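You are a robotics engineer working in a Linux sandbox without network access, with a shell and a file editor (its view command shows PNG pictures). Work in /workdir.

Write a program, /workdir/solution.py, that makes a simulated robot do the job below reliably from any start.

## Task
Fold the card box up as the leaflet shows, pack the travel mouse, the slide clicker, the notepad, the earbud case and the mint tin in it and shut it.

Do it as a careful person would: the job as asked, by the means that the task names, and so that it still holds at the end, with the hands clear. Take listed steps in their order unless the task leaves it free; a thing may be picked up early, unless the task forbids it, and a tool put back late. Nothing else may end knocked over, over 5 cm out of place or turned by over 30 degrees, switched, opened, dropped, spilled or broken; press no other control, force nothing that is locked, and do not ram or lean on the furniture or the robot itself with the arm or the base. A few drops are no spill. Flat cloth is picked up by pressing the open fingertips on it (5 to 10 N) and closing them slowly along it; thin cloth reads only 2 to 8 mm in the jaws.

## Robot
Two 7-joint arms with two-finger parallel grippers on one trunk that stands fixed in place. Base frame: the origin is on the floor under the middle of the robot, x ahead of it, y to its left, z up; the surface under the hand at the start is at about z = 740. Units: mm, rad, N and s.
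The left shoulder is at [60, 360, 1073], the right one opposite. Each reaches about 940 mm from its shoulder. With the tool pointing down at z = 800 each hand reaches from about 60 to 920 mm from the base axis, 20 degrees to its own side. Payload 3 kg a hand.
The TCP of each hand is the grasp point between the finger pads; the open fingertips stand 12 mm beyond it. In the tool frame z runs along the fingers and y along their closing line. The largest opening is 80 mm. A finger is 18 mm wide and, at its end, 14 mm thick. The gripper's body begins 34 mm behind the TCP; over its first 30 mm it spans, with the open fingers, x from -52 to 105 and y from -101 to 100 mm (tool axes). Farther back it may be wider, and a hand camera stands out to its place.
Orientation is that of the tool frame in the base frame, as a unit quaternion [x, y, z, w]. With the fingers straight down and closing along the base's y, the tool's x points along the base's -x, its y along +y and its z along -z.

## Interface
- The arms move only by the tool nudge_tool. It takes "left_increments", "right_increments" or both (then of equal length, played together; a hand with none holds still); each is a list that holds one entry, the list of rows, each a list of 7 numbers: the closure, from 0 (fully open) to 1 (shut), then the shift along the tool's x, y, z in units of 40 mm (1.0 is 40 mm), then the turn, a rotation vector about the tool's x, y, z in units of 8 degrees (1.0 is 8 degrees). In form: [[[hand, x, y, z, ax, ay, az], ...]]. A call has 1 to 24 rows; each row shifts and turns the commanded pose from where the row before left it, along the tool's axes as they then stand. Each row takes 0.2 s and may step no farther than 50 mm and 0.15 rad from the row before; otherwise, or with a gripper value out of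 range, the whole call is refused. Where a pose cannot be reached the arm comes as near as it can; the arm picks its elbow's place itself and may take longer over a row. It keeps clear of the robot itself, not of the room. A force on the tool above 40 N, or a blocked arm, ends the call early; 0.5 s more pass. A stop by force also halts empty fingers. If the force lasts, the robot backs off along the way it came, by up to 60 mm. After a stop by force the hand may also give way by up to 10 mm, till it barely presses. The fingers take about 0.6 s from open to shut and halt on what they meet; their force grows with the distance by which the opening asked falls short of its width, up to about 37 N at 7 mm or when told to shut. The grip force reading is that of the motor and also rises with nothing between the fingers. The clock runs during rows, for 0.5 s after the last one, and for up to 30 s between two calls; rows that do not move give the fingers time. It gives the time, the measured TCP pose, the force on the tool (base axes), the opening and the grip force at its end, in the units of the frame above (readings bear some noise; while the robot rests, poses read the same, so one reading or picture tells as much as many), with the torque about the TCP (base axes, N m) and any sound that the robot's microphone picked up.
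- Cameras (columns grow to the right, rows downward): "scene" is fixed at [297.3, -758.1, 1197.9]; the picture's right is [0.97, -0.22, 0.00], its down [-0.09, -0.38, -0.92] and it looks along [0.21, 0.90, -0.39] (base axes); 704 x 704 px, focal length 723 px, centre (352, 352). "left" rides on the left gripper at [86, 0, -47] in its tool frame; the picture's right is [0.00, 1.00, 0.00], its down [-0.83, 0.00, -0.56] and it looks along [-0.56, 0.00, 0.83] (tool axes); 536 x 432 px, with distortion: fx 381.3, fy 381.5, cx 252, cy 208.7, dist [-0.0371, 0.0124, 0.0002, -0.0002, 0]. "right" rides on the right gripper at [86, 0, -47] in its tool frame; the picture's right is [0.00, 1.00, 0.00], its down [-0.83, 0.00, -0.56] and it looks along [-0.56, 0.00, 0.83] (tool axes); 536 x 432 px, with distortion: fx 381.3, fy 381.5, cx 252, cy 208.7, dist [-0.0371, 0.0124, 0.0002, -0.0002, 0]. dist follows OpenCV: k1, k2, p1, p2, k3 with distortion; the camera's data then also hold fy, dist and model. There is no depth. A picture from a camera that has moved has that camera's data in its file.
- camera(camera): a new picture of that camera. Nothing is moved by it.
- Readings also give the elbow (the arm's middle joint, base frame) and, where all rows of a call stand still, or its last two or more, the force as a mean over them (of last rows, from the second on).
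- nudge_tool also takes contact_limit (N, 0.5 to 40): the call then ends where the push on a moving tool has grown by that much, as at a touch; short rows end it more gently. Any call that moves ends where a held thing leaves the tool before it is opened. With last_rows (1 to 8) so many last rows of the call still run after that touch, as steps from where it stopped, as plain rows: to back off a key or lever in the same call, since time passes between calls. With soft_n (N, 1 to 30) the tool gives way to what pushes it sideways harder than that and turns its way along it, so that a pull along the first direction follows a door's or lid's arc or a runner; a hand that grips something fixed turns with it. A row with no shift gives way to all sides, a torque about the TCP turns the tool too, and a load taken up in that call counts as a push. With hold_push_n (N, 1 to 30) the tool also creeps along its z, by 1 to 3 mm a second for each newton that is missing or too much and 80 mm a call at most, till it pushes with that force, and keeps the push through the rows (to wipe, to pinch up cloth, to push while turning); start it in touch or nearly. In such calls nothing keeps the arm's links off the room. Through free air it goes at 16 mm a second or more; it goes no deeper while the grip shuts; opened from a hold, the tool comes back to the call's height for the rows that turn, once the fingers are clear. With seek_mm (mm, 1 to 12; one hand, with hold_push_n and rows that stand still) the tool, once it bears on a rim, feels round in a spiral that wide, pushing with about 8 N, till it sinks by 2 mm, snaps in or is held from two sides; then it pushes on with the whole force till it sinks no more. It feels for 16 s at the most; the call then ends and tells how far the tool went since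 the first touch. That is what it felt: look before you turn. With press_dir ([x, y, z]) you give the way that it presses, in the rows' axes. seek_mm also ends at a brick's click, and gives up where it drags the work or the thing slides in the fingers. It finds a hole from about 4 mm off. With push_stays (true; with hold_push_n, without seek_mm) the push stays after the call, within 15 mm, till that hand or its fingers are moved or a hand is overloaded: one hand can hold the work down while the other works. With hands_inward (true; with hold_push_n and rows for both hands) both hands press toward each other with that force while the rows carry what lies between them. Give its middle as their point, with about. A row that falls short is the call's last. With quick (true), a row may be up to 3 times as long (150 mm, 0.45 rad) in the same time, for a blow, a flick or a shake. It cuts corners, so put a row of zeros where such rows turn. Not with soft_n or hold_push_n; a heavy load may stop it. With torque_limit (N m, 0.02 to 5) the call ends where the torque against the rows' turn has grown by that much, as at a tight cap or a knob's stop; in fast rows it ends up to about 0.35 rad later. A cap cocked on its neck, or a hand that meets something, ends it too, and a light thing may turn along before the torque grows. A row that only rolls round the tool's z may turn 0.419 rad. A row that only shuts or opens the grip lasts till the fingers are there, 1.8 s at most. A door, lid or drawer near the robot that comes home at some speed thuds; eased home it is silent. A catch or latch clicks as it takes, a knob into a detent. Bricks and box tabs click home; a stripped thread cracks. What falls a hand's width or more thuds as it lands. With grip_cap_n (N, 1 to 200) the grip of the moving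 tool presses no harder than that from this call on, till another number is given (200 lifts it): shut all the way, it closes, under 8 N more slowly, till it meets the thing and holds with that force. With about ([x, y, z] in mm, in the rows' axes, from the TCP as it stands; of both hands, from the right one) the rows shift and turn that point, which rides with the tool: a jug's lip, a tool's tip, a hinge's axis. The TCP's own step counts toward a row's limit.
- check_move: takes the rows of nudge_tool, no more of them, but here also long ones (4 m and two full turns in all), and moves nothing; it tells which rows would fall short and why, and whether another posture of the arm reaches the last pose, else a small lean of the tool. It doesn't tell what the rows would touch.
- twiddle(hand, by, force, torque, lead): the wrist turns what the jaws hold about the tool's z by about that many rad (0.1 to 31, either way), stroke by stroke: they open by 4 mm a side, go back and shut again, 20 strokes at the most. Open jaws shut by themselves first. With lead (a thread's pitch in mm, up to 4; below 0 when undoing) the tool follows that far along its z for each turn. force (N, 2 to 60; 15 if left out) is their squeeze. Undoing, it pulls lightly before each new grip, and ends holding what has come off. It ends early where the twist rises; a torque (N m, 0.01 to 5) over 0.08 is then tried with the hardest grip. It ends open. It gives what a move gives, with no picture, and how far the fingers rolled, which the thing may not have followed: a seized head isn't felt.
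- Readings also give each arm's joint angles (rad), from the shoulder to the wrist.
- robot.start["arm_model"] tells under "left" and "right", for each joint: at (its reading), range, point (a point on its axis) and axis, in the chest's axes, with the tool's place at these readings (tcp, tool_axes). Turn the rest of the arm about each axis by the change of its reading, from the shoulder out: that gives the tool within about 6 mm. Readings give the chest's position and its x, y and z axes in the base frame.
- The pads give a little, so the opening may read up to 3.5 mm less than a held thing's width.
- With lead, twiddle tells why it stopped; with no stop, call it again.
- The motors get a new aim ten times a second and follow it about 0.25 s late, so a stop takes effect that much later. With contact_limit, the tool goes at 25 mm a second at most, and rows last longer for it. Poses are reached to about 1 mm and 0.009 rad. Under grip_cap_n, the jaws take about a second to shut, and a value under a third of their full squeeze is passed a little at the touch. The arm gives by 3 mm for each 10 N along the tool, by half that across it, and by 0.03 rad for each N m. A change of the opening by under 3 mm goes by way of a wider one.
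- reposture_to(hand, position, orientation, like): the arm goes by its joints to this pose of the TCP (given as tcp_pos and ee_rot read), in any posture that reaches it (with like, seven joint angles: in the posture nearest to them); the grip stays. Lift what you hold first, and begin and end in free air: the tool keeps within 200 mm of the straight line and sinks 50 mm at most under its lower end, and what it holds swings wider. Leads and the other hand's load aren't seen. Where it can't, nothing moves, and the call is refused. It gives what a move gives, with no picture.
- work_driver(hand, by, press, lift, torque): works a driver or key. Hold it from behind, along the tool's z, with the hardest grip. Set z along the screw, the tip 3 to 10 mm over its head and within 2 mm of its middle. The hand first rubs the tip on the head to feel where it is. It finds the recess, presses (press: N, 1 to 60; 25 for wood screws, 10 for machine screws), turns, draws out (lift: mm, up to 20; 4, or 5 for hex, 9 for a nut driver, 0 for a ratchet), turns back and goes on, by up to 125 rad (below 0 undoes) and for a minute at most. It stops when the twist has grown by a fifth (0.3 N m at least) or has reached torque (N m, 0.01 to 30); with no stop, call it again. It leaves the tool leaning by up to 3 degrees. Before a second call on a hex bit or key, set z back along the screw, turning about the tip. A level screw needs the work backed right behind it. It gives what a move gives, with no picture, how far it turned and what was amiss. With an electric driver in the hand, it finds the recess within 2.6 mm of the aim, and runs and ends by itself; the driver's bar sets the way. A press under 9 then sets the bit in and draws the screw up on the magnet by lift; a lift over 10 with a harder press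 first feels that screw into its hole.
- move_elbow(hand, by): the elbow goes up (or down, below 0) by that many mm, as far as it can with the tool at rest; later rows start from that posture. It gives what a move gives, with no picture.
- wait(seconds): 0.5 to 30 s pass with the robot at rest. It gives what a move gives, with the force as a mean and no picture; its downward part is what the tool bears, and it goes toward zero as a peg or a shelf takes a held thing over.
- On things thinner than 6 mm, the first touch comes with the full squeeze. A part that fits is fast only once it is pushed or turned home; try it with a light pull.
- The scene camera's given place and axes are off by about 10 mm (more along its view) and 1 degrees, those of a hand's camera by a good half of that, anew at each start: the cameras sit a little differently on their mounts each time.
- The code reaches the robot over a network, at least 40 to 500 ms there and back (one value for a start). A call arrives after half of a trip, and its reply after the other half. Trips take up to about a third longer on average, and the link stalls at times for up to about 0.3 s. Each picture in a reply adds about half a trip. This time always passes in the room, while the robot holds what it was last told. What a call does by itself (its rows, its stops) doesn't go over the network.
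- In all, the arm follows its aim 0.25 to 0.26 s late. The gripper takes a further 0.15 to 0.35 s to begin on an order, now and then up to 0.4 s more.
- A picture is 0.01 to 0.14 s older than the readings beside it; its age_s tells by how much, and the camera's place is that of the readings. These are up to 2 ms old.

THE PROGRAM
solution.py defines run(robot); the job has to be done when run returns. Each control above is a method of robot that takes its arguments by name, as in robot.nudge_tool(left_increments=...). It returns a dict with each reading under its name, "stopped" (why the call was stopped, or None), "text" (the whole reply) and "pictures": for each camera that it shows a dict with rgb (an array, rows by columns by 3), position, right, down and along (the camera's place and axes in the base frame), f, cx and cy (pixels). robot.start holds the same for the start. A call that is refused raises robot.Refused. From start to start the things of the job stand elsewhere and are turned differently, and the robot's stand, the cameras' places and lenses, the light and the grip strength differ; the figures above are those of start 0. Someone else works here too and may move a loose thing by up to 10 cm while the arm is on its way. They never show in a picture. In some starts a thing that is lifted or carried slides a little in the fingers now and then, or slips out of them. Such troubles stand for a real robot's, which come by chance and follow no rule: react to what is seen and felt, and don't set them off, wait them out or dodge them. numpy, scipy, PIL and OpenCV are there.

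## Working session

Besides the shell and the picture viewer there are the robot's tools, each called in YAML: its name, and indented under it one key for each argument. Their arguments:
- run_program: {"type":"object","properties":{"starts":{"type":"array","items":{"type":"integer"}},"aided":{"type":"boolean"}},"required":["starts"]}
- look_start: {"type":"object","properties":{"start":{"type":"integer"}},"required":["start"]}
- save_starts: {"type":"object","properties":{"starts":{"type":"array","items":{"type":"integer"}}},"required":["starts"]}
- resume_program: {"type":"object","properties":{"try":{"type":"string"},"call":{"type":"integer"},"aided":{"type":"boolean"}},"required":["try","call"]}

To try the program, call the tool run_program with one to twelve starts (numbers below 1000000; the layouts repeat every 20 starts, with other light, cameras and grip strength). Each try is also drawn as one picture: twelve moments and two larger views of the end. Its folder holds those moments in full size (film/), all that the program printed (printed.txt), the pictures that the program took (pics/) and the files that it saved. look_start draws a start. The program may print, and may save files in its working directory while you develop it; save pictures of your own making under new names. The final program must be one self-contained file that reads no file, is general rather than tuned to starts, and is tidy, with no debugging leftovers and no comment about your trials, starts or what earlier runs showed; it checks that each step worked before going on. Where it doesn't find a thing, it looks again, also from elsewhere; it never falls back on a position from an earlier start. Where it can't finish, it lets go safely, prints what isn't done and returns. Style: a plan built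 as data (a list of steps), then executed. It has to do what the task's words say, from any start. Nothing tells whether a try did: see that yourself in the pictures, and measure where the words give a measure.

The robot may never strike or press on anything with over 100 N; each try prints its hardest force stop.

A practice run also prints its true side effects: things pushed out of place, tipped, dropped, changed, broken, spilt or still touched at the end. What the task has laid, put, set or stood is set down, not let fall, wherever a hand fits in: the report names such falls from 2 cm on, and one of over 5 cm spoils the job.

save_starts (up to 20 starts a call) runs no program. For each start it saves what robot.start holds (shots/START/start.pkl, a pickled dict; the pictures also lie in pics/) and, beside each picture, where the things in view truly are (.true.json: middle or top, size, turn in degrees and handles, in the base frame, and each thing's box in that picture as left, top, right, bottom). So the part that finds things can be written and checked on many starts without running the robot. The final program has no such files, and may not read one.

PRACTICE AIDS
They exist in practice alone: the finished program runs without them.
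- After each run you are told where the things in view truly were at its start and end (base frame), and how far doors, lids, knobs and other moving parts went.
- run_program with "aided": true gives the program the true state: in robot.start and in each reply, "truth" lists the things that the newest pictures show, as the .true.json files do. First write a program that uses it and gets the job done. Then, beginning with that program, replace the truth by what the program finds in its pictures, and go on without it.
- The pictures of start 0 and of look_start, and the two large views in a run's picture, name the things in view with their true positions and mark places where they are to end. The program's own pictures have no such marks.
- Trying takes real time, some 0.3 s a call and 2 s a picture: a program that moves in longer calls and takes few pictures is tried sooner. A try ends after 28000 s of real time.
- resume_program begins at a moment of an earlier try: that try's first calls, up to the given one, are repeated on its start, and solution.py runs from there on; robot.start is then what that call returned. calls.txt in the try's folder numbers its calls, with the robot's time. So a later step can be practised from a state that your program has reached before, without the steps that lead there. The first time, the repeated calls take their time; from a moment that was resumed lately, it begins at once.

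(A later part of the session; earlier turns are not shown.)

```bash
cd /workdir; wc -l src/*.py; cat src/a_base.py
```

```text
  265 src/a_base.py
  426 src/b_sight.py
  189 src/c_job.py
  451 src/d_fold.py
  226 src/e_pack.py
  100 src/f_plan.py
 1657 total
"""Fold the card box as its leaflet shows, pack five things in it and shut it.

Lengths are in mm and angles in degrees. The box frame has its origin on the table under the
middle of the box's floor, with Y toward the lid and X away from the robot.
"""
import re
from collections import namedtuple
from contextlib import contextmanager, suppress
from itertools import product

import cv2
import numpy as np
from scipy.spatial.transform import Rotation

EX, EY, UP = np.eye(3)
TIP = 12.2                      # the fingertips stand this far beyond the TCP
FINGER = 8.5                    # half of a fingertip's width
CARD = 3.0
OPEN = 80.0
LOW = 830.0                     # a hand at this height clears the walls of the box
HIGH = 945.0                    # and at this one the rolls and the half-open lid
LENS = np.array([86.0, 0.0, -47.0])
DRAG_LEAN = 14.0                # fingertips that drag something lean so far, since flat ones judder
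EDGE_TIP = 13.9                 # their lowest edge is then this far under the TCP

Pose = namedtuple('Pose', 'p R gap', defaults=(None,))


class Hitch(Exception):
    """A step has not gone as planned."""


class OutOfReach(Hitch):
    """An arm has fallen short of a pose."""


# ---------------------------------------------------------------- geometry

def sind(a):
    return np.sin(np.radians(a))


def cosd(a):
    return np.cos(np.radians(a))


def vec(x, y, z=0.0):
    return np.array([x, y, z], float)


def unit(v):
    return np.asarray(v, float) / np.linalg.norm(v)


def wrap(angle, period=360.0):
    return (angle + period / 2) % period - period / 2


def rot(axis, angle):
    return Rotation.from_rotvec(unit(axis) * np.radians(angle)).as_matrix()


def rotvec(R):
    return Rotation.from_matrix(R).as_rotvec()


def from_rotvec(v):
    return Rotation.from_rotvec(v).as_matrix()


def tool(along, camera_side):
    """Tool axes with the fingers pointing `along` and the camera toward `camera_side`."""
    z = unit(along)
    x = unit(camera_side - z * (camera_side @ z))
    return np.column_stack([x, np.cross(z, x), z])


def downward(heading):
    """Fingers straight down; at heading 0 the camera is toward -x, at 90 toward -y."""
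    return rot(UP, heading) @ tool(-UP, -EX)


def viewpoint(eye, heading, tilt):
    """The pose that puts the hand's camera at `eye`; at a tilt of 34 it looks straight down."""
    R = downward(heading) @ rot(EY, tilt)
    return Pose(eye - R @ LENS, R)


def hand_blocks(gap):
    """Blocks that enclose the fingers, the gripper, its camera and the wrist: low and high corners in the tool frame."""
    half = gap / 2
    return np.array([((-9, half, -10), (9, half + 18, TIP)), ((-9, -half - 18, -10), (9, -half, TIP)),
                     ((-11, -half - 27, -34), (11, half + 27, -10)), ((-32, -102, -105), (32, 102, -34)),
                     ((-52, -30, -125), (108, 30, -34)), ((-46, -46, -260), (46, 46, -105))])


class Frame:
    """A place and three axes in the base frame."""

    def __init__(self, origin, axes):
        self.origin, self.axes = origin, axes

    def point(self, p):
        return self.origin + np.asarray(p, float) @ self.axes.T

    def local(self, p):
        return (p - self.origin) @ self.axes

    def pose(self, p, R, gap=None):
        return Pose(self.point(p), self.axes @ R, gap)

    def local_pose(self, pose):
        return Pose(self.local(pose.p), self.axes.T @ pose.R)

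    def tipped(self, axis, pivot, angle):
        Q = rot(axis, angle)
        return Frame(self.point(pivot - Q @ pivot), self.axes @ Q)


# ---------------------------------------------------------------- arms

class Rig:
    """The robot and its newest readings."""

    def __init__(self, robot):
        self.robot, self.last, self.sounds = robot, robot.start, []
        self.left, self.right = Arm(self, 'left'), Arm(self, 'right')

    def call(self, control, **arguments):
        try:
            reply = getattr(self.robot, control)(**arguments)
        except self.robot.Refused as refusal:
            raise Hitch(f'{control} was refused: {refusal}') from None
        self.last = {**self.last, **reply}
        self.sounds += re.findall(r'heard: (.*)', reply['text'])
        return reply

    def wait(self, seconds):
        self.call('wait', seconds=seconds)

    def play(self, ways, step=45.0, turn=8.0, rest=0, resumes=4, **options):
        """Take each arm through its poses, all in time; tell whether a touch ended the move."""
        tracks = {arm: [] for arm in ways}
        for poses in zip(*ways.values()):
            starts = [track[-1] if track else arm.aim for arm, track in tracks.items()]
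            spins = [rotvec(a.R.T @ b.R) for a, b in zip(starts, poses)]
            count = int(np.ceil(max(max(1, np.linalg.norm(b.p - a.p) / step, np.degrees(np.linalg.norm(spin)) / turn)
                                    for a, b, spin in zip(starts, poses, spins))))
            for track, a, b, spin in zip(tracks.values(), starts, poses, spins):
                track += [Pose(a.p + (b.p - a.p) * u, a.R @ from_rotvec(spin * u), a.gap if b.gap is None else b.gap)
                          for u in np.arange(1, count + 1) / count]
        for track in tracks.values():
            track += [track[-1]] * rest
        for first in range(0, len(track), 24):
            parts = {arm: track[first:first + 24] for arm, track in tracks.items()}
            reply = self.call('nudge_tool', **options,
                              **{arm.side + '_increments': [arm.rows(part)] for arm, part in parts.items()})
            for arm, part in parts.items():
                arm.aim = part[-1]
            stopped, short = reply['stopped'], re.search(r'out of reach.*?row (\d+)', reply['text'])
            if not stopped and not short:
                continue
            idle = {arm: arm.aim for arm in (self.left, self.right) if arm not in ways and stopped}
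            for arm in (*ways, *idle):
                arm.sync()
            if stopped and 'left the tool' not in stopped and not any(f'{arm.side} hand' in stopped for arm in idle):
                if 'contact_limit' in options:
                    return True
                raise Hitch(stopped)
            row = first + int((re.search(r'row (\d+)', stopped) if stopped else short).group(1))
            if not resumes or row >= len(track) and not stopped:
                if max(np.linalg.norm(arm.pos - track[-1].p) for arm, track in tracks.items()) > 4:
                    raise OutOfReach('a pose is out of reach')
                return False
            for arm, aim in idle.items():           # a stop takes the push off a hand that holds the work down
                if np.linalg.norm(aim.p - arm.pos) > 3:
                    self.play({arm: [aim]}, 2.5, resumes=0)
            remainder = {arm: track[min(row, len(track) - 1):] for arm, track in tracks.items()}
            return self.play(remainder, step, turn, 0, resumes - 1, **options)
        return False


class Arm:
    """One arm: its readings, the pose it was last given, and its moves."""

    def __init__(self, rig, side):
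        self.rig, self.side = rig, side
        self.sign = 1 if side == 'left' else -1
        self.shoulder = vec(60, 360 * self.sign)
        self.aim = Pose(self.pos, self.ori, OPEN)

    def reading(self, name):
        return np.array(self.rig.last[f'{self.side}_{name}'], float)

    pos = property(lambda self: self.reading('tcp_pos'))
    ori = property(lambda self: Rotation.from_quat(self.reading('ee_rot')).as_matrix())
    gap = property(lambda self: float(self.reading('finger_gap')))
    force = property(lambda self: self.reading('ft_force'))

    def sync(self):
        self.aim = Pose(self.pos, self.ori, self.aim.gap)

    def rows(self, track):
        rows, a = [], self.aim
        for b in track:
            row = [1 - b.gap / OPEN, *(a.R.T @ (b.p - a.p) / 40), *(np.degrees(rotvec(a.R.T @ b.R)) / 8)]
            rows.append([float(v) for v in row])
            a = b
        return rows

    def go(self, *way, **options):
        return self.rig.play({self: way}, **options)

    def shift(self, by, **options):
        return self.go(Pose(self.aim.p + by, self.aim.R), **options)

    def grip(self, gap, **options):
        self.go(self.aim._replace(gap=gap), **options)

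    def middle_heading(self, place):
        """The heading at which the wrist is in the middle of its range; it turns about 160 either way."""
        reach = place - self.shoulder
        return np.degrees(np.arctan2(reach[1], reach[0])) - 45 * self.sign

    def twist(self, pose):
        """How far the wrist is turned from the middle of its range at this pose."""
        heading = np.degrees(np.arctan2(-pose.R[0, 1] - pose.R[1, 0], pose.R[1, 1] - pose.R[0, 0]))
        return wrap(heading - self.middle_heading(pose.p))

    def route(self, goal, height):
        """Up to `height`, across, and down to the goal."""
        here = self.aim
        start = vec(*here.p[:2], max(here.p[2], height))
        end = vec(*goal.p[:2], max(goal.p[2], height))
        h0, h1 = (self.middle_heading(pose.p) + self.twist(pose) for pose in (here, goal))
        lean0, lean1 = rotvec(downward(h0).T @ here.R), rotvec(downward(h1).T @ goal.R)
        way = [Pose(start, here.R)] if start[2] - here.p[2] > 3 else []
        way += [Pose(start + (end - start) * u, downward(h0 + (h1 - h0) * u) @ from_rotvec(lean0 + (lean1 - lean0) * u), goal.gap)
                for u in np.linspace(0, 1, int(abs(h1 - h0) / 30) + 2)[1:]]
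        return way + [goal] * bool(end[2] - goal.p[2] > 1)

    def travel(self, goal, height=HIGH):
        self.sync()
        self.go(*self.route(goal, height))
        self.sync()
        if goal.p[2] > HIGH and abs(self.reading('joint angles')[2]) > 0.25:
            self.straighten()

    def straighten(self):
        """Bring the elbow, which wanders as the hand turns, back over the line from the shoulder to the hand."""
        x, y, _ = self.pos - self.shoulder
        like = [-self.sign * np.arctan2(y, x), 0.2, 0, 2.1, 0, 0.9, np.radians(self.sign * self.twist(self.aim) - 45)]
        with suppress(Hitch):
            self.rig.call('reposture_to', hand=self.side, position=self.pos.tolist(),
                          orientation=self.reading('ee_rot').tolist(), like=[float(angle) for angle in like])
        self.sync()

    def press(self, force, depth):
        """Push down with about that force, going no more than `depth` lower."""
        floor = self.aim.p[2] - depth
        while self.force[2] < force - 2 and self.aim.p[2] > floor:
            self.shift(-UP * np.clip((force - self.force[2]) / 4.5, 1, 5), step=2, rest=3)

    def picture(self):
        return self.rig.call('camera', camera=self.side)['pictures'][self.side]
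```

```bash
cd /workdir; cat src/b_sight.py
```

```text
# ---------------------------------------------------------------- pictures

def ramp(value, low, high):
    return np.clip((value - low) / (high - low), 0, 1)


def resample(loop, spacing):
    """Points along a closed polygon, about `spacing` apart, with the unit vectors of their sides."""
    sides = np.roll(loop, -1, 0) - loop
    lengths = np.linalg.norm(sides, axis=1)
    ends = np.cumsum(lengths)
    along = np.arange(spacing / 2, ends[-1], spacing)
    side = np.searchsorted(ends, along)
    direction = sides[side] / lengths[side, None]
    return loop[side] + direction * (along - ends[side] + lengths[side])[:, None], direction


class Lens:
    """What is learnt about a hand's camera: how it sits on its mount, and how it shows grey."""

    def __init__(self):
        self.mount = np.zeros(6)        # turn (degrees) and shift, in the camera's axes
        self.grey = None

    def learn_grey(self, rgb):
        pixels = cv2.blur(rgb, (5, 5))[::4, ::4].reshape(-1, 3)
        pixels = pixels[(pixels[:, 1] > np.median(pixels[:, 1])) & (pixels.max(1) < 245)]
        tints = np.log(pixels / pixels[:, 1:2])
        tint = vec(0.02, 0, -0.12)
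        for radius in (0.2, 0.15, 0.12, 0.1, 0.08):
            near = np.linalg.norm(tints - tint, axis=1) < radius
            tint = np.median(tints[near], 0) if near.any() else tint
        self.grey = np.exp(tint).astype(np.float32)


class View:
    """A hand camera's picture, white-balanced, with the means to project into it."""

    def __init__(self, picture, lens, hand, other_hand):
        self.camera, self.lens = picture, lens
        rgb = picture['rgb'].astype(np.float32) + 2
        if lens.grey is None:
            lens.learn_grey(rgb)
        self.sharp = cv2.GaussianBlur(rgb, (0, 0), 0.7) / lens.grey
        self.soft = np.log(cv2.GaussianBlur(rgb, (0, 0), 1.2) / lens.grey)
        self.maps = {}
        self.free = np.ones(rgb.shape[:2], np.float32)
        for side in (-1, 1):
            finger = [(x, side * (hand.gap / 2 + y), z) for x in (-11, 11)
                      for y, z in ((-2, 14), (17, 14), (-2, -30), (45, -30))]
            self.hide(Frame(hand.p, hand.R).point(finger))
        for low, high in hand_blocks(other_hand.gap):
            self.hide(Frame(other_hand.p, other_hand.R).point(list(product(*zip(low - 4, high + 4)))))

    def hide(self, corners):
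        """Leave out the part of the picture that a body with these corners covers."""
        if self.frame().local(corners)[:, 2].min() > 5:
            cv2.fillConvexPoly(self.free, cv2.convexHull(self.project(corners).astype(np.int32)), 0)

    def frame(self, mount=None):
        mount = self.lens.mount if mount is None else mount
        axes = np.column_stack([self.camera[k] for k in ('right', 'down', 'along')])
        return Frame(self.camera['position'] + axes @ mount[3:], axes @ from_rotvec(np.radians(mount[:3])))

    def project(self, points, mount=None):
        c = self.camera
        p = self.frame(mount).local(points)
        depth = np.maximum(p[..., 2], 5)
        x, y = p[..., 0] / depth, p[..., 1] / depth
        k1, k2, p1, p2, k3 = c.get('dist', np.zeros(5))
        r2 = np.minimum(x * x + y * y, 1.5)
        radial = 1 + r2 * (k1 + r2 * (k2 + r2 * k3))
        x, y = (x * radial + 2 * p1 * x * y + p2 * (r2 + 2 * x * x),
                y * radial + 2 * p2 * x * y + p1 * (r2 + 2 * y * y))
        return np.stack([c['cx'] + c['f'] * x, c['cy'] + c.get('fy', c['f']) * y], -1)

    def onto(self, points, height):
        """Where the rays through these points meet the level plane at `height`."""
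        eye = self.frame().origin
        return eye + (points - eye) * ((height - eye[2]) / np.minimum(points[..., 2:] - eye[2], -1))

    @staticmethod
    def sample(image, uv):
        uv = np.asarray(uv, np.float32)
        values = cv2.remap(image, uv.reshape(-1, uv.shape[-2], 2), None, cv2.INTER_LINEAR)
        return values.reshape(uv.shape[:-1])

    def hue(self, name):
        """Two images for a colour: one with its sharp edges, one that steps by about 1 onto it."""
        if name not in self.maps:
            r, g, b = cv2.split(self.sharp)
            red, light, blue = cv2.split(self.soft)
            red, blue = red - light, blue - light
            self.maps[name] = {
                'card': lambda: (r - b, ramp(red, 0.05, 0.11) * ramp(-blue, 0.08, 0.18) * ramp(blue - 2 * -red, -0.55, -0.4)),
                'blue': lambda: (b - r, ramp(blue - red, 0.15, 0.45)),
                'yellow': lambda: (g - b, ramp(-blue - 2 * red, 0.25, 0.55)),
                'green': lambda: (g - r, ramp(-red, 0.08, 0.25) * ramp(-blue, -0.25, -0.15)),
                'black': lambda: (-g, -light / 0.7 - ramp(np.hypot(red, blue), 0.25, 0.5)),
                'white': lambda: (b, (light + blue) / 0.3),
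            }[name]()
        return self.maps[name]

    def plan(self, image, corner, cells, cell, height):
        """The image laid out on a level plane (rows along x), and which of its cells are seen."""
        x, y = np.meshgrid(*(corner[k] + cell * np.arange(cells[k]) for k in (0, 1)), indexing='ij')
        uv = self.project(np.dstack([x, y, np.full(x.shape, height)]))
        return self.sample(image, uv), self.sample(self.free, uv) > 0.99


# ---------------------------------------------------------------- shapes

SPACING = 3.0                   # between the points of an outline
Fit = namedtuple('Fit', 'share length doubt')       # of the visible outline matched; errors of the state


class Shape:
    """A body of known form and colour. Its state is x, y, yaw, the height it rests at, and any fold angles."""

    tolerance = 2.5             # pixels

    def __init__(self, colour, state):
        self.colour, self.state = colour, np.array(state, float)

    @property
    def frame(self):
        return self.parts(self.state)[0]

    def parts(self, state):
        return [Frame(vec(state[0], state[1], state[3]), rot(UP, state[2]))]

    def faces(self, eye):
        """The polygons that make up the shape as seen from `eye`, one for each part, in that part's axes."""
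        raise NotImplementedError

    def rim(self, view):
        """Points on the visible outline: their parts, places on them, pixels and outward normals."""
        frames, rows = self.parts(self.state), []
        body = np.zeros(view.free.shape, np.float32)
        for part, face in enumerate(self.faces(view.frame().origin)):
            local, direction = resample(face, SPACING)
            uv = view.project(frames[part].point(local))
            tangent = view.project(frames[part].point(local + 0.5 * direction)) - uv
            normal = tangent[:, ::-1] * (1, -1) / (np.linalg.norm(tangent, axis=1)[:, None] + 1e-9)
            normal *= np.sign(cv2.contourArea(uv.astype(np.float32), oriented=True))
            cv2.fillPoly(body, [np.round(uv * 8).astype(np.int32)], 1, shift=3)
            rows.append((np.full(len(uv), part), local, uv, normal, np.linalg.norm(tangent, axis=1)))
        part, local, uv, normal, length = (np.concatenate(column) for column in zip(*rows))
        across = uv[:, None] + normal[:, None] * np.array([-4.0, 3, 6, 9])[:, None]
        keep = (view.sample(body, across)[:, 1:].max(1) < 0.1) & (view.sample(view.free, across).min(1) > 0.99) & (length > 0.1)
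        return part[keep], local[keep], uv[keep], normal[keep]

    def match(self, view, reach):
        """Pair the outline with the nearest edges of the shape's colour, up to `reach` pixels off."""
        part, local, uv, normal = self.rim(view)
        if not len(uv):
            return part, local, uv, normal, np.zeros(0, bool)
        offsets = np.arange(-reach - 4.0, reach + 5)
        across = uv[:, None] + normal[:, None] * offsets[:, None]
        sharp, like = (view.sample(image, across) for image in view.hue(self.colour))
        free = view.sample(view.free, across) > 0.99
        slope = sharp[:, 2:-4] - sharp[:, 4:-2]
        true_edge = (like[:, :-8] + like[:, 1:-7] - like[:, 7:-1] - like[:, 8:] > 0.9) & free[:, :-8] & free[:, 8:]
        true_edge &= (slope[:, 1:-1] >= slope[:, :-2]) & (slope[:, 1:-1] > slope[:, 2:])
        merit = slope[:, 1:-1] * true_edge * np.exp(-0.5 * (offsets[4:-4] / reach) ** 2)
        best, each = merit.argmax(1), np.arange(len(uv))
        before, peak, after = (slope[each, best + k] for k in range(3))
        fraction = np.clip(0.5 * (before - after) / np.minimum(before - 2 * peak + after, -1e-6), -1, 1)
        edge = uv + normal * (offsets[4:-4][best] + fraction)[:, None]
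        return part, local, edge, normal, merit.max(1) > 0

    def place(self, state, part, local):
        frames = self.parts(state)
        axes, origins = np.array([f.axes for f in frames]), np.array([f.origin for f in frames])
        return np.einsum('nij,nj->ni', axes[part], local) + origins[part]

    def fit(self, views, spread, reaches=(16, 10, 6, 4, 3), calibrate=False):
        """Move the state, within its `spread`, till the outline lies on the edges in the views.

        With `calibrate` the cameras' mounts are fitted too.
        """
        lenses = list({id(view.lens): view.lens for view in views}.values()) if calibrate else []
        size = len(self.state)
        prior = np.concatenate([self.state] + [np.zeros(6) for _ in lenses])
        spread = np.concatenate([spread] + [(0.7, 0.7, 0.7, 6, 6, 6) for _ in lenses])
        values = np.concatenate([self.state] + [lens.mount for lens in lenses])
        free = np.flatnonzero(spread)

        def misfit(values):
            mounts = {id(lens): values[size + 6 * k:size + 6 * k + 6] for k, lens in enumerate(lenses)}
            return np.concatenate([
                ((view.project(self.place(values[:size], part[ok], local[ok]), mounts.get(id(view.lens))) - edge[ok]) * normal[ok]).sum(1)
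                for view, (part, local, edge, normal, ok) in zip(views, matches)])

        for reach in reaches:
            matches = [self.match(view, reach) for view in views]
            error = misfit(values)
            slopes = np.column_stack([(misfit(values + 0.05 * np.eye(len(values))[k]) - error) / 0.05 for k in free])
            change = np.zeros(len(free))
            for scale in (1.0, 0.5, 0.3, 0.25):
                weight = 0.25 / (1 + ((error + slopes @ change) / max(1.0, scale * reach)) ** 2) ** 2
                normal_matrix = (slopes.T * weight) @ slopes + np.diag(spread[free] ** -2.0)
                change = np.linalg.solve(normal_matrix, (prior - values)[free] / spread[free] ** 2 - (slopes.T * weight) @ error)
            values[free] += change
            self.state = values[:size].copy()
            for k, lens in enumerate(lenses):
                lens.mount = values[size + 6 * k:size + 6 * k + 6].copy()
        doubt = np.zeros(len(values))
        doubt[free] = np.sqrt(np.diag(np.linalg.inv(normal_matrix)))
        matched = (np.abs(misfit(values)) < self.tolerance).sum()
        return Fit(matched / max(sum(len(match[0]) for match in matches), 1), matched * SPACING, doubt[:size])

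    def search(self, view, radius, turns, cell, count=1):
        """The states near the present one that best cover patches of the shape's colour, each with its merit."""
        present, height, found = self.state.copy(), self.state[3], []
        half = int(self.size / cell) + 8
        wide = int(radius / cell)
        like, seen = view.plan(view.hue(self.colour)[1], present[:2] - (wide + half) * cell, [2 * (wide + half) + 1] * 2, cell, height)
        if self.colour in ('black', 'white'):
            like = like - np.median(like[seen]) if seen.any() else like
        else:
            like = cv2.morphologyEx(like, cv2.MORPH_CLOSE, np.ones((15, 15))) if self.colour == 'green' else like
        like = ((np.clip(like, 0, 1) * 2 - 1) * seen).astype(np.float32)
        for turn in turns:
            self.state[2] = present[2] + turn
            body = np.zeros((2 * half + 1,) * 2, np.float32)
            for frame, face in zip(self.parts(self.state), self.faces(view.frame().origin)):
                cells = (view.onto(frame.point(face), height)[:, :2] - present[:2]) / cell + half
                cv2.fillPoly(body, [np.round(cells[:, ::-1] * 8).astype(np.int32)], 1, shift=3)
            ring = cv2.dilate(body, np.ones((9, 9))) - body
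            found.append(cv2.matchTemplate(like, body / body.sum() - ring / ring.sum(), cv2.TM_CCORR))
        self.state = present
        found, states = np.array(found), []
        for _ in range(count):
            k, i, j = np.unravel_index(found.argmax(), found.shape)
            move = np.r_[(i - wide) * cell, (j - wide) * cell, turns[k], np.zeros(len(present) - 3)]
            states.append((found[k, i, j], present + move))
            found[:, max(i - 8, 0):i + 9, max(j - 8, 0):j + 9] = -np.inf
        return states


class Solid(Shape):
    """A block whose corners are rounded with three radii."""

    def __init__(self, colour, extent, radii, table):
        super().__init__(colour, [0, 0, 0, table])
        self.extent, self.radii = extent, radii = np.array(extent, float), np.array(radii, float)
        rays = np.array([(cosd(a) * cosd(e), sind(a) * cosd(e), sind(e))
                         for a in np.arange(7.5, 360, 15) for e in (-80, -50, -25, -5, 5, 25, 50, 80)])
        self.points = np.sign(rays) * (extent / 2 - radii) + rays * radii + UP * extent[2] / 2
        self.size = 1.5 * np.linalg.norm(self.points, axis=1).max()
        self.turns = np.zeros(1) if np.all(2 * radii[:2] == extent[0]) else np.arange(0.0, 180, 12)

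    def faces(self, eye):
        eye = self.frame.local(eye)
        flat = (self.points - eye)[:, :2] / np.maximum(eye[2] - self.points[:, 2:], 1)
        return [self.points[cv2.convexHull(flat.astype(np.float32), returnPoints=False)[:, 0]]]

    def settle(self, view, reaches=(14, 10, 7, 5, 4)):
        """Fit the thing to a view; returns the share of its whole outline that was matched."""
        fit = self.fit([view], np.array([20, 20, 20 * self.turns.any(), 0]), reaches)
        face = self.faces(view.frame().origin)[0]
        return fit.length / np.linalg.norm(face - np.roll(face, 1, 0), axis=1).sum()

    def spot(self, views, centres, radius, allowed=lambda place: True):
        """Look for the thing round the centres and move it to where it fits best; returns how well."""
        best, best_state = 0.0, self.state
        for view in views:
            found = []
            for centre in centres:
                self.state = np.array([*centre[:2], 0, best_state[3]])
                found += self.search(view, radius, self.turns, 3.0, 3 + radius // 50)
            found = [(merit, state) for merit, state in found if allowed(state[:2])]
            for _, self.state in sorted(found, key=lambda pair: -pair[0])[:6]:
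                share = self.settle(view)
                if share > best:
                    best, best_state = share, self.state
        self.state = best_state
        return best


# ---------------------------------------------------------------- the blank

Panel = namedtuple('Panel', 'parent crease out length outline')


def mirrored(half):
    return half + [(-x, y) for x, y in half[::-1]]


def blank_panels():
    """The blank as it lies flat: each panel's parent, a point of its crease, its direction, length and outline."""
    panels = {
        'floor': Panel(None, None, None, None, mirrored([(96.5, -81.5), (96.5, 81.3)])),
        'front wall': Panel('floor', vec(0, -81.5), -EY, 49.9, mirrored([(98, -131.4), (98, -81.5)])),
        'wall top': Panel('front wall', vec(0, -131.4), -EY, 6.0, mirrored([(93.7, -137.4), (94, -131.4)])),
        'inner wall': Panel('wall top', vec(0, -137.4), -EY, 48.1, mirrored(
            [(35.4, -184.3), (37.4, -187.3), (68.4, -187.3), (71, -184.3), (90.8, -184.3), (93.6, -137.4)])),
        'back wall': Panel('floor', vec(0, 81.3), EY, 49.2, mirrored([(96, 81.3), (96, 130.5)])),
        'lid': Panel('back wall', vec(0, 130.5), EY, 152.5, mirrored([(92.7, 130.5), (92.7, 284)])),
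        'lid flap': Panel('lid', vec(0, 283), EY, 40.0, mirrored([(87.2, 283.7), (75.3, 324.6)])),
    }
    for name, s in (('near', -1), ('far', 1)):
        for part, parent, crease, out, length, outline in (
                ('side', 'floor', (96.5, 0), s * EX, 48.5, [(96.5, -79.8), (145.2, -79.8), (145.2, 79.8), (96.5, 79.8)]),
                ('front ear', name + ' side', (96.5, -79.8), -EY, 58.0,
                 [(99.5, -79.8), (99.5, -138.1), (133.3, -138.1), (143.3, -118.1), (143.3, -79.8)]),
                ('back ear', name + ' side', (96.5, 79.8), EY, 55.0,
                 [(99.5, 79.8), (99.5, 134.7), (133.3, 134.7), (143.3, 115), (143.3, 79.8)]),
                ('wing', 'lid', (92.5, 215), s * EX, 40.5,
                 [(92.5, 136.7), (100.3, 138.5), (108.6, 144.2), (116.2, 152.6), (124.9, 166.2), (132.7, 182.4),
                  (132.8, 261.1), (92.5, 277)])):
            panels[f'{name} {part}'] = Panel(parent, vec(s * crease[0], crease[1]), out, length,
                                             [(s * x, y) for x, y in outline])
    return panels


PANELS = blank_panels()
FOLD = {name: k + 3 for k, name in enumerate(PANELS) if k}


class Box(Shape):
    """The card box at any stage of folding."""

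    size = 360.0

    def __init__(self, x, y, table):
        super().__init__('card', [x, y, 0, table] + [0] * len(FOLD))

    def __getitem__(self, panel):
        return self.state[FOLD[panel]]

    def __setitem__(self, panel, angle):
        self.state[FOLD[panel]] = angle

    def parts(self, state):
        frames = {'floor': super().parts(state)[0]}
        for name, k in FOLD.items():
            panel = PANELS[name]
            axis = vec(panel.out[1], -panel.out[0])
            frames[name] = frames[panel.parent].tipped(axis, panel.crease + UP * CARD / 2, state[k])
        return list(frames.values())

    def faces(self, eye):
        """A lying panel is outlined by its near face; a standing one, whose cut edge shows, by its far face."""
        return [np.array([(x, y, CARD * ((frame.local(eye)[2] > CARD / 2) == (abs(frame.axes[2, 2]) > 0.75)))
                          for x, y in panel.outline])
                for frame, panel in zip(self.parts(self.state), PANELS.values())]

    def ear_angle(self, view, name):
        """The angle at which an ear's top edge lies on a speckled line, as the cut flutes show."""
        green = view.sharp[..., 1]
        speckle = cv2.GaussianBlur(np.abs(np.log(green / cv2.medianBlur(green, 5))), (0, 0), 1.0)
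        top = np.c_[np.linspace(*PANELS[name].outline[-2:], 32)[:24], np.full(24, CARD / 2)]
        state, merits = self.state.copy(), {}
        for angle in range(-20, 130, 2):
            state[FOLD[name]] = angle
            frame = self.parts(state)[list(PANELS).index(name)]
            merits[angle] = np.median(view.sample(speckle, view.project(frame.point(top))))
        return max(merits, key=merits.get)


# ---------------------------------------------------------------- the table

LEAFLET = vec(193, 420, 265)     # its depth, width and height as it leans
MAP_CORNER, MAP_CELLS, MAP_CELL = np.array([120.0, -600.0]), (470, 680), 2.0


def along_lines(steps, slope):
    """Shear a map so that its lines x = x0 + slope * y become rows."""
    shifts = np.round(slope * (MAP_CORNER[1] / MAP_CELL + np.arange(steps.shape[1]))).astype(int)
    return np.take_along_axis(steps, np.clip(np.arange(len(steps))[:, None] + shifts, 0, len(steps) - 1), 0)


def table_maps(view, table):
    """Maps of the table's plane: brightness against the table's own, likeness to card, and what is seen."""
    light, seen = view.plan(view.soft[..., 2], MAP_CORNER, MAP_CELLS, MAP_CELL, table)
    red, _ = view.plan(view.soft[..., 0], MAP_CORNER, MAP_CELLS, MAP_CELL, table)
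    card, _ = view.plan(view.hue('card')[1], MAP_CORNER, MAP_CELLS, MAP_CELL, table)
    grey = seen & (np.abs(red - light) < 0.1) & (light > np.log(45))
    level = np.median(light[grey]) if grey.any() else 0.0
    return light - level, card, cv2.erode(seen.astype(np.uint8), np.ones((13, 1))) > 0


def ahead(image, cells):
    """The map as it is some cells farther from the robot, averaged over four cells."""
    return np.roll(cv2.blur(image, (1, 4)), -cells, 0)


def find_table_edge(views, table):
    """A point and the direction (degrees from y) of the edge where the dark floor gives way to the table."""
    steps = 0
    for view in views:
        light, _, seen = table_maps(view, table)
        top = ramp(light, -0.65, -0.3)
        steps = np.maximum(steps, np.maximum(ahead(top, 3) - ahead(top, -1) - ahead(top, -12), 0) * seen)
    merit, x, slope = max((rows.max(), rows.argmax(), slope) for slope in np.arange(-0.1, 0.101, 0.005)
                          for rows in [along_lines(steps, slope).sum(1)])
    if merit * MAP_CELL < 150:
        raise Hitch("the table's edge was not found")
    return Frame(vec(MAP_CORNER[0] + (x + 0.5) * MAP_CELL, 0, table), rot(UP, -np.degrees(np.arctan(slope))))


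def find_leaflet(views, table, beyond):
    """The middle and the axes of the foot of the leaflet: a bright edge with a shadow before it."""
    total, count = 0, 0
    for view in views:
        light, card, seen = table_maps(view, table)
        step = np.clip(ahead(light, 4) - ahead(light, -2), 0, 0.4) * ramp(ahead(light, 4), -0.15, 0.05)
        seen &= ahead(card, -3) < 0.3
        total, count = total + (step - 0.12) * seen, count + seen
    steps = (total / np.maximum(count, 1)).astype(np.float32)
    steps[:int((beyond - MAP_CORNER[0]) / MAP_CELL)] = 0
    found = []
    for slope in np.arange(-0.3, 0.301, 0.01):
        cells = int(LEAFLET[1] / MAP_CELL / np.hypot(1, slope))
        sums = cv2.boxFilter(along_lines(steps, slope), -1, (cells, 1), normalize=False, borderType=cv2.BORDER_CONSTANT)
        i, j = np.unravel_index(sums.argmax(), sums.shape)
        x, y = MAP_CORNER + MAP_CELL * np.array([i, j])
        found.append((sums.max() * MAP_CELL, x + slope * y, y, slope))
    merit, x, y, slope = max(found)
    if merit < 15:
        raise Hitch('the leaflet was not found')
    return Frame(vec(x, y, table), rot(UP, -np.degrees(np.arctan(slope))))
```

```bash
cd /workdir; cat src/c_job.py
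```

```text
# ---------------------------------------------------------------- the job

Thing = namedtuple('Thing', 'colour extent radii')      # it is gripped across its first extent
THINGS = {
    'travel mouse': Thing('blue', (54, 89, 28), (25, 36, 14)),
    'slide clicker': Thing('black', (32, 100, 18), (5, 5, 5)),
    'notepad': Thing('yellow', (50, 50, 20), (1, 1, 1)),
    'earbud case': Thing('white', (44, 56, 22), (8, 8, 8)),
    'mint tin': Thing('green', (60, 42, 19), (4, 4, 4)),
}
ROLL = (52, 52, 164), (26, 26, 2)
STAGES = {                      # folds that move together, and the angles at which they may be found
    ('front wall', 'wall top', 'inner wall'): [(0, 0, 0), (0, 10, 35), (50, 11, 33), (66, 23, 93), (90, 90, 90)],
    ('back wall', 'lid', 'lid flap'): [(0, 0, 50), (42, 0, 50), (55, 20, 55), (70, 50, 60), (90, 80, 60), (90, 90, 90)],
}
OVERHEAD = (vec(-25, 0, 370), 0, 30), (vec(0, 120, 400), -90, 20), (vec(-40, 40, 470), 0, 30)     # views of the box
ASLANT = (vec(200, -20, 290), -175, 0), (vec(170, 90, 330), -150, 0), (vec(-170, 30, 300), -15, 0)
PARKED = {'left': vec(420, 520, 1010), 'right': vec(400, -270, 1020)}


class Job:
    """The arms, and what is known of the table and of all that is on it."""

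    def __init__(self, robot):
        self.rig = Rig(robot)
        self.left, self.right = self.rig.left, self.rig.right
        self.lenses = {'left': Lens(), 'right': Lens()}
        self.table = 740.0
        self.box = self.edge = self.leaflet = None
        self.things, self.rolls, self.packed = {}, [], []
        self.blank_views, self.blank_place = [], None
        self.hitches = 0                # in the present step

    def other(self, arm):
        return self.left if arm is self.right else self.right

    def park(self, arm):
        parked = Pose(PARKED[arm.side], downward(0), OPEN)
        if np.linalg.norm(arm.pos - parked.p) > 20:
            try:
                arm.travel(parked)
            except OutOfReach:                          # the other arm is in the way
                arm.shift(vec(10, 70 * arm.sign, 20))
                arm.travel(parked)

    def view(self, arm):
        hand, other_hand = (Pose(a.pos, a.ori, a.gap) for a in (arm, self.other(arm)))
        return View(arm.picture(), self.lenses[arm.side], hand, other_hand)

    def view_from(self, arm, eye, heading=0, tilt=34):
        """A view from `eye`, or from as near to it as the arm comes."""
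        with suppress(OutOfReach):
            arm.travel(viewpoint(eye, heading, tilt)._replace(gap=OPEN))
        return self.view(arm)

    def view_down(self, eye):
        """The right hand's view down from `eye`; beyond easy reach, a slanting view from nearer by."""
        out = self.right.shoulder[0] + np.sqrt(max(560 ** 2 - (eye[1] - self.right.shoulder[1]) ** 2, 300 ** 2))
        beyond = max(eye[0] - out, 0)
        return self.view_from(self.right, eye - beyond * EX, 0, 34 - np.degrees(np.arctan2(beyond, eye[2] - self.table)))

    def fit_box(self, view, panel=None):
        """Fit the box to a view, with the fold of the named panel left open; tell whether it was found."""
        box = self.box
        folds = next((group for group in STAGES if panel in group[:2]), (panel,) * bool(panel))
        angles = [FOLD[name] for name in folds]
        spread = np.r_[15, 15, 5, 0, np.full(len(FOLD), 2.0)]
        spread[angles] = 25
        believed = box.state.copy()
        for widely in (False, True):
            start = box.search(view, 150, np.arange(-40, 41, 4.0), 5.0)[0][1] if widely else believed
            fits = []
            for k, stage in enumerate([believed[angles]] + STAGES.get(folds, [0, 50, 88] * len(folds))):
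                box.state = start.copy()
                box.state[angles] = stage
                fit = box.fit([view], spread)
                if fit.share > 0.7 and np.all(fit.doubt[:3] < (1, 1, 0.5)):
                    fits.append((fit.share + 0.03 * (k == 0), box.state))
            box.state = max(fits, key=lambda pair: pair[0], default=(0, believed.copy()))[1]
            if fits:
                if box['front wall'] > 82:              # it stands so only when the inner wall has locked it
                    box['wall top'] = box['inner wall'] = 90
                return True
        return False

    def see_box(self, panel=None, arm=None):
        """Look at the box and measure a panel's fold, if need be from several places; returns the view."""
        arm, ear = arm or self.left, 'ear' in (panel or '').split()
        self.park(self.other(arm))
        middle = self.box.frame.point([0, 60, 0])
        for offset, heading, tilt in ASLANT if panel == 'lid' else OVERHEAD:
            if arm is self.right:
                offset = offset * (1, -1, 1) - 50 * EY
            view = self.view_from(arm, middle + offset, heading * arm.sign, tilt)
            if self.fit_box(view, None if ear else panel):
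                if ear:
                    self.box[panel] = self.box.ear_angle(view, panel)
                return view
        raise Hitch('the box is not where or as it should be')

    def is_in_box(self, place):
        return bool(np.all(np.abs(self.box.frame.local(place)[:2]) < (92, 78)))

    def loose_things(self):
        return {name: solid for name, solid in self.things.items() if name not in self.packed}

    def is_free(self, place):
        """Whether a thing could lie at this place: on the table, and not in a roll or on the leaflet."""
        depth, along, _ = self.leaflet.local(vec(*place))
        return (self.edge.local(vec(*place))[0] > 0 and (depth < 0 or abs(along) > LEAFLET[1] / 2)
                and all(np.linalg.norm(place - roll.state[:2]) > 38 for roll in self.rolls))

    def see_things(self, *names):
        """Find these things, or all that are still to be packed; a doubtful find is looked at from straight above."""
        best = dict.fromkeys(names or (name for name in THINGS if name not in self.packed), 0.4)
        eyes = [self.edge.point(place) for place in ((200, -150, 400), (200, -330, 400), (310, -230, 380), (110, -230, 380),
                                                     (370, -100, 380), (200, -30, 460))]
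        if names:
            eyes = [self.things[names[0]].frame.origin + 380 * UP, *eyes, self.box.frame.point(380 * UP)]
        while eyes and min(best.values()) < 0.8:
            eye = eyes.pop(0)
            view = self.view_down(eye)
            for name in best:
                solid = Solid(*THINGS[name], self.table)
                share = solid.spot([view], [eye], 270, self.is_free)
                if share > best[name] + 0.03:
                    best[name] = share
                    if share > 0.7:
                        self.things.setdefault(name, solid).state = solid.state
                    if share < 0.8 and np.linalg.norm(solid.state[:2] - eye[:2]) > 50:
                        eyes.insert(0, solid.frame.origin + 380 * UP)
        if min(best.values()) <= 0.7:
            raise Hitch('not found: ' + ', '.join(name for name in best if best[name] <= 0.7))

    def free_from(self):
        """The y beyond which no loose thing lies."""
        return max((solid.frame.point(solid.points)[:, 1].max() for solid in self.loose_things().values()), default=0.0)

    def station(self, out, clear, least_x=0.0):
        """A place for the box (x, y, yaw): that far from the table's edge, and `clear` beyond the loose things."""
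        x, y, _ = self.edge.point([out, self.free_from() + clear, 0])
        return vec(max(x, least_x), y, np.degrees(np.arctan2(self.edge.axes[1, 0], self.edge.axes[0, 0])))

    def is_at(self, station, within=6.0):
        return np.all(np.abs(self.box.state[:3] - station) < (within, 3 * within, 3))


def find_rolls(job):
    """The rolls that stand in a row beside the things; the black one, which shows poorly, is between the others."""
    blue, black, green = (Solid(colour, *ROLL, job.table) for colour in ('blue', 'black', 'green'))
    tiles = [job.edge.point([out, y, 0]) for out in range(60, 400, 80) for y in range(-540, -190, 80)]
    for y in (-330, -430, -240):
        view = job.view_from(job.right, job.edge.point([200, y, 460]))
        found = [roll for roll in (blue, green) if roll.spot([view], tiles, 42) > 0.5]
        if len(found) == 2:
            black.state = (blue.state + green.state) / 2
            return [blue, black, green]
    return found


def survey(job):
    """Find the table's edge, the blank, the leaflet and the rolls, and learn how the cameras sit."""
    right_view = job.view_from(job.right, vec(440, -170, 1200))
    for eye in (vec(440, 250, 1200), vec(520, 150, 1250), vec(420, 380, 1200)):
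        left_view = job.view_from(job.left, eye)
        job.box = Box(eye[0] + 50, eye[1] - 50, job.table)
        merit, job.box.state = job.box.search(left_view, 250, np.arange(-60, 61, 4.0), 5.0)[0]
        if merit > 1.0:
            break
    else:
        raise Hitch('the blank was not found')
    job.park(job.right)
    middle = job.box.frame.point([0, 60, 0])
    left_views = [job.view_from(job.left, middle + offset, heading, tilt) for offset, heading, tilt in (
        (vec(-20, -90, 320), 65, 15), (vec(-150, 30, 250), 0, 5), (vec(0, 130, 320), -90, 15))]
    job.park(job.left)
    right_views = [job.view_from(job.right, middle + offset, heading, tilt) for offset, heading, tilt in (
        (vec(70, -220, 270), 160, 10), (vec(0, -260, 300), 90, 12), (vec(0, -420, 270), 90, 0), (vec(-130, -200, 270), 15, 5))]
    job.blank_views = [left_view, *left_views, *right_views, right_view]
    spread = np.r_[20, 20, 5, 4, np.zeros(len(FOLD))]
    if job.box.fit(job.blank_views, spread, (30, 20, 12, 8, 5, 4, 3, 3), calibrate=True).share < 0.75:
        raise Hitch('the blank was not made out')
    job.table, job.blank_place = job.box.state[3], job.box.state[:3].copy()
    job.edge = find_table_edge([left_view, right_view], job.table)
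    job.leaflet = find_leaflet([left_view, right_view, *left_views], job.table, job.edge.origin[0] + 270)
    job.rolls = find_rolls(job)
    job.see_things()
```

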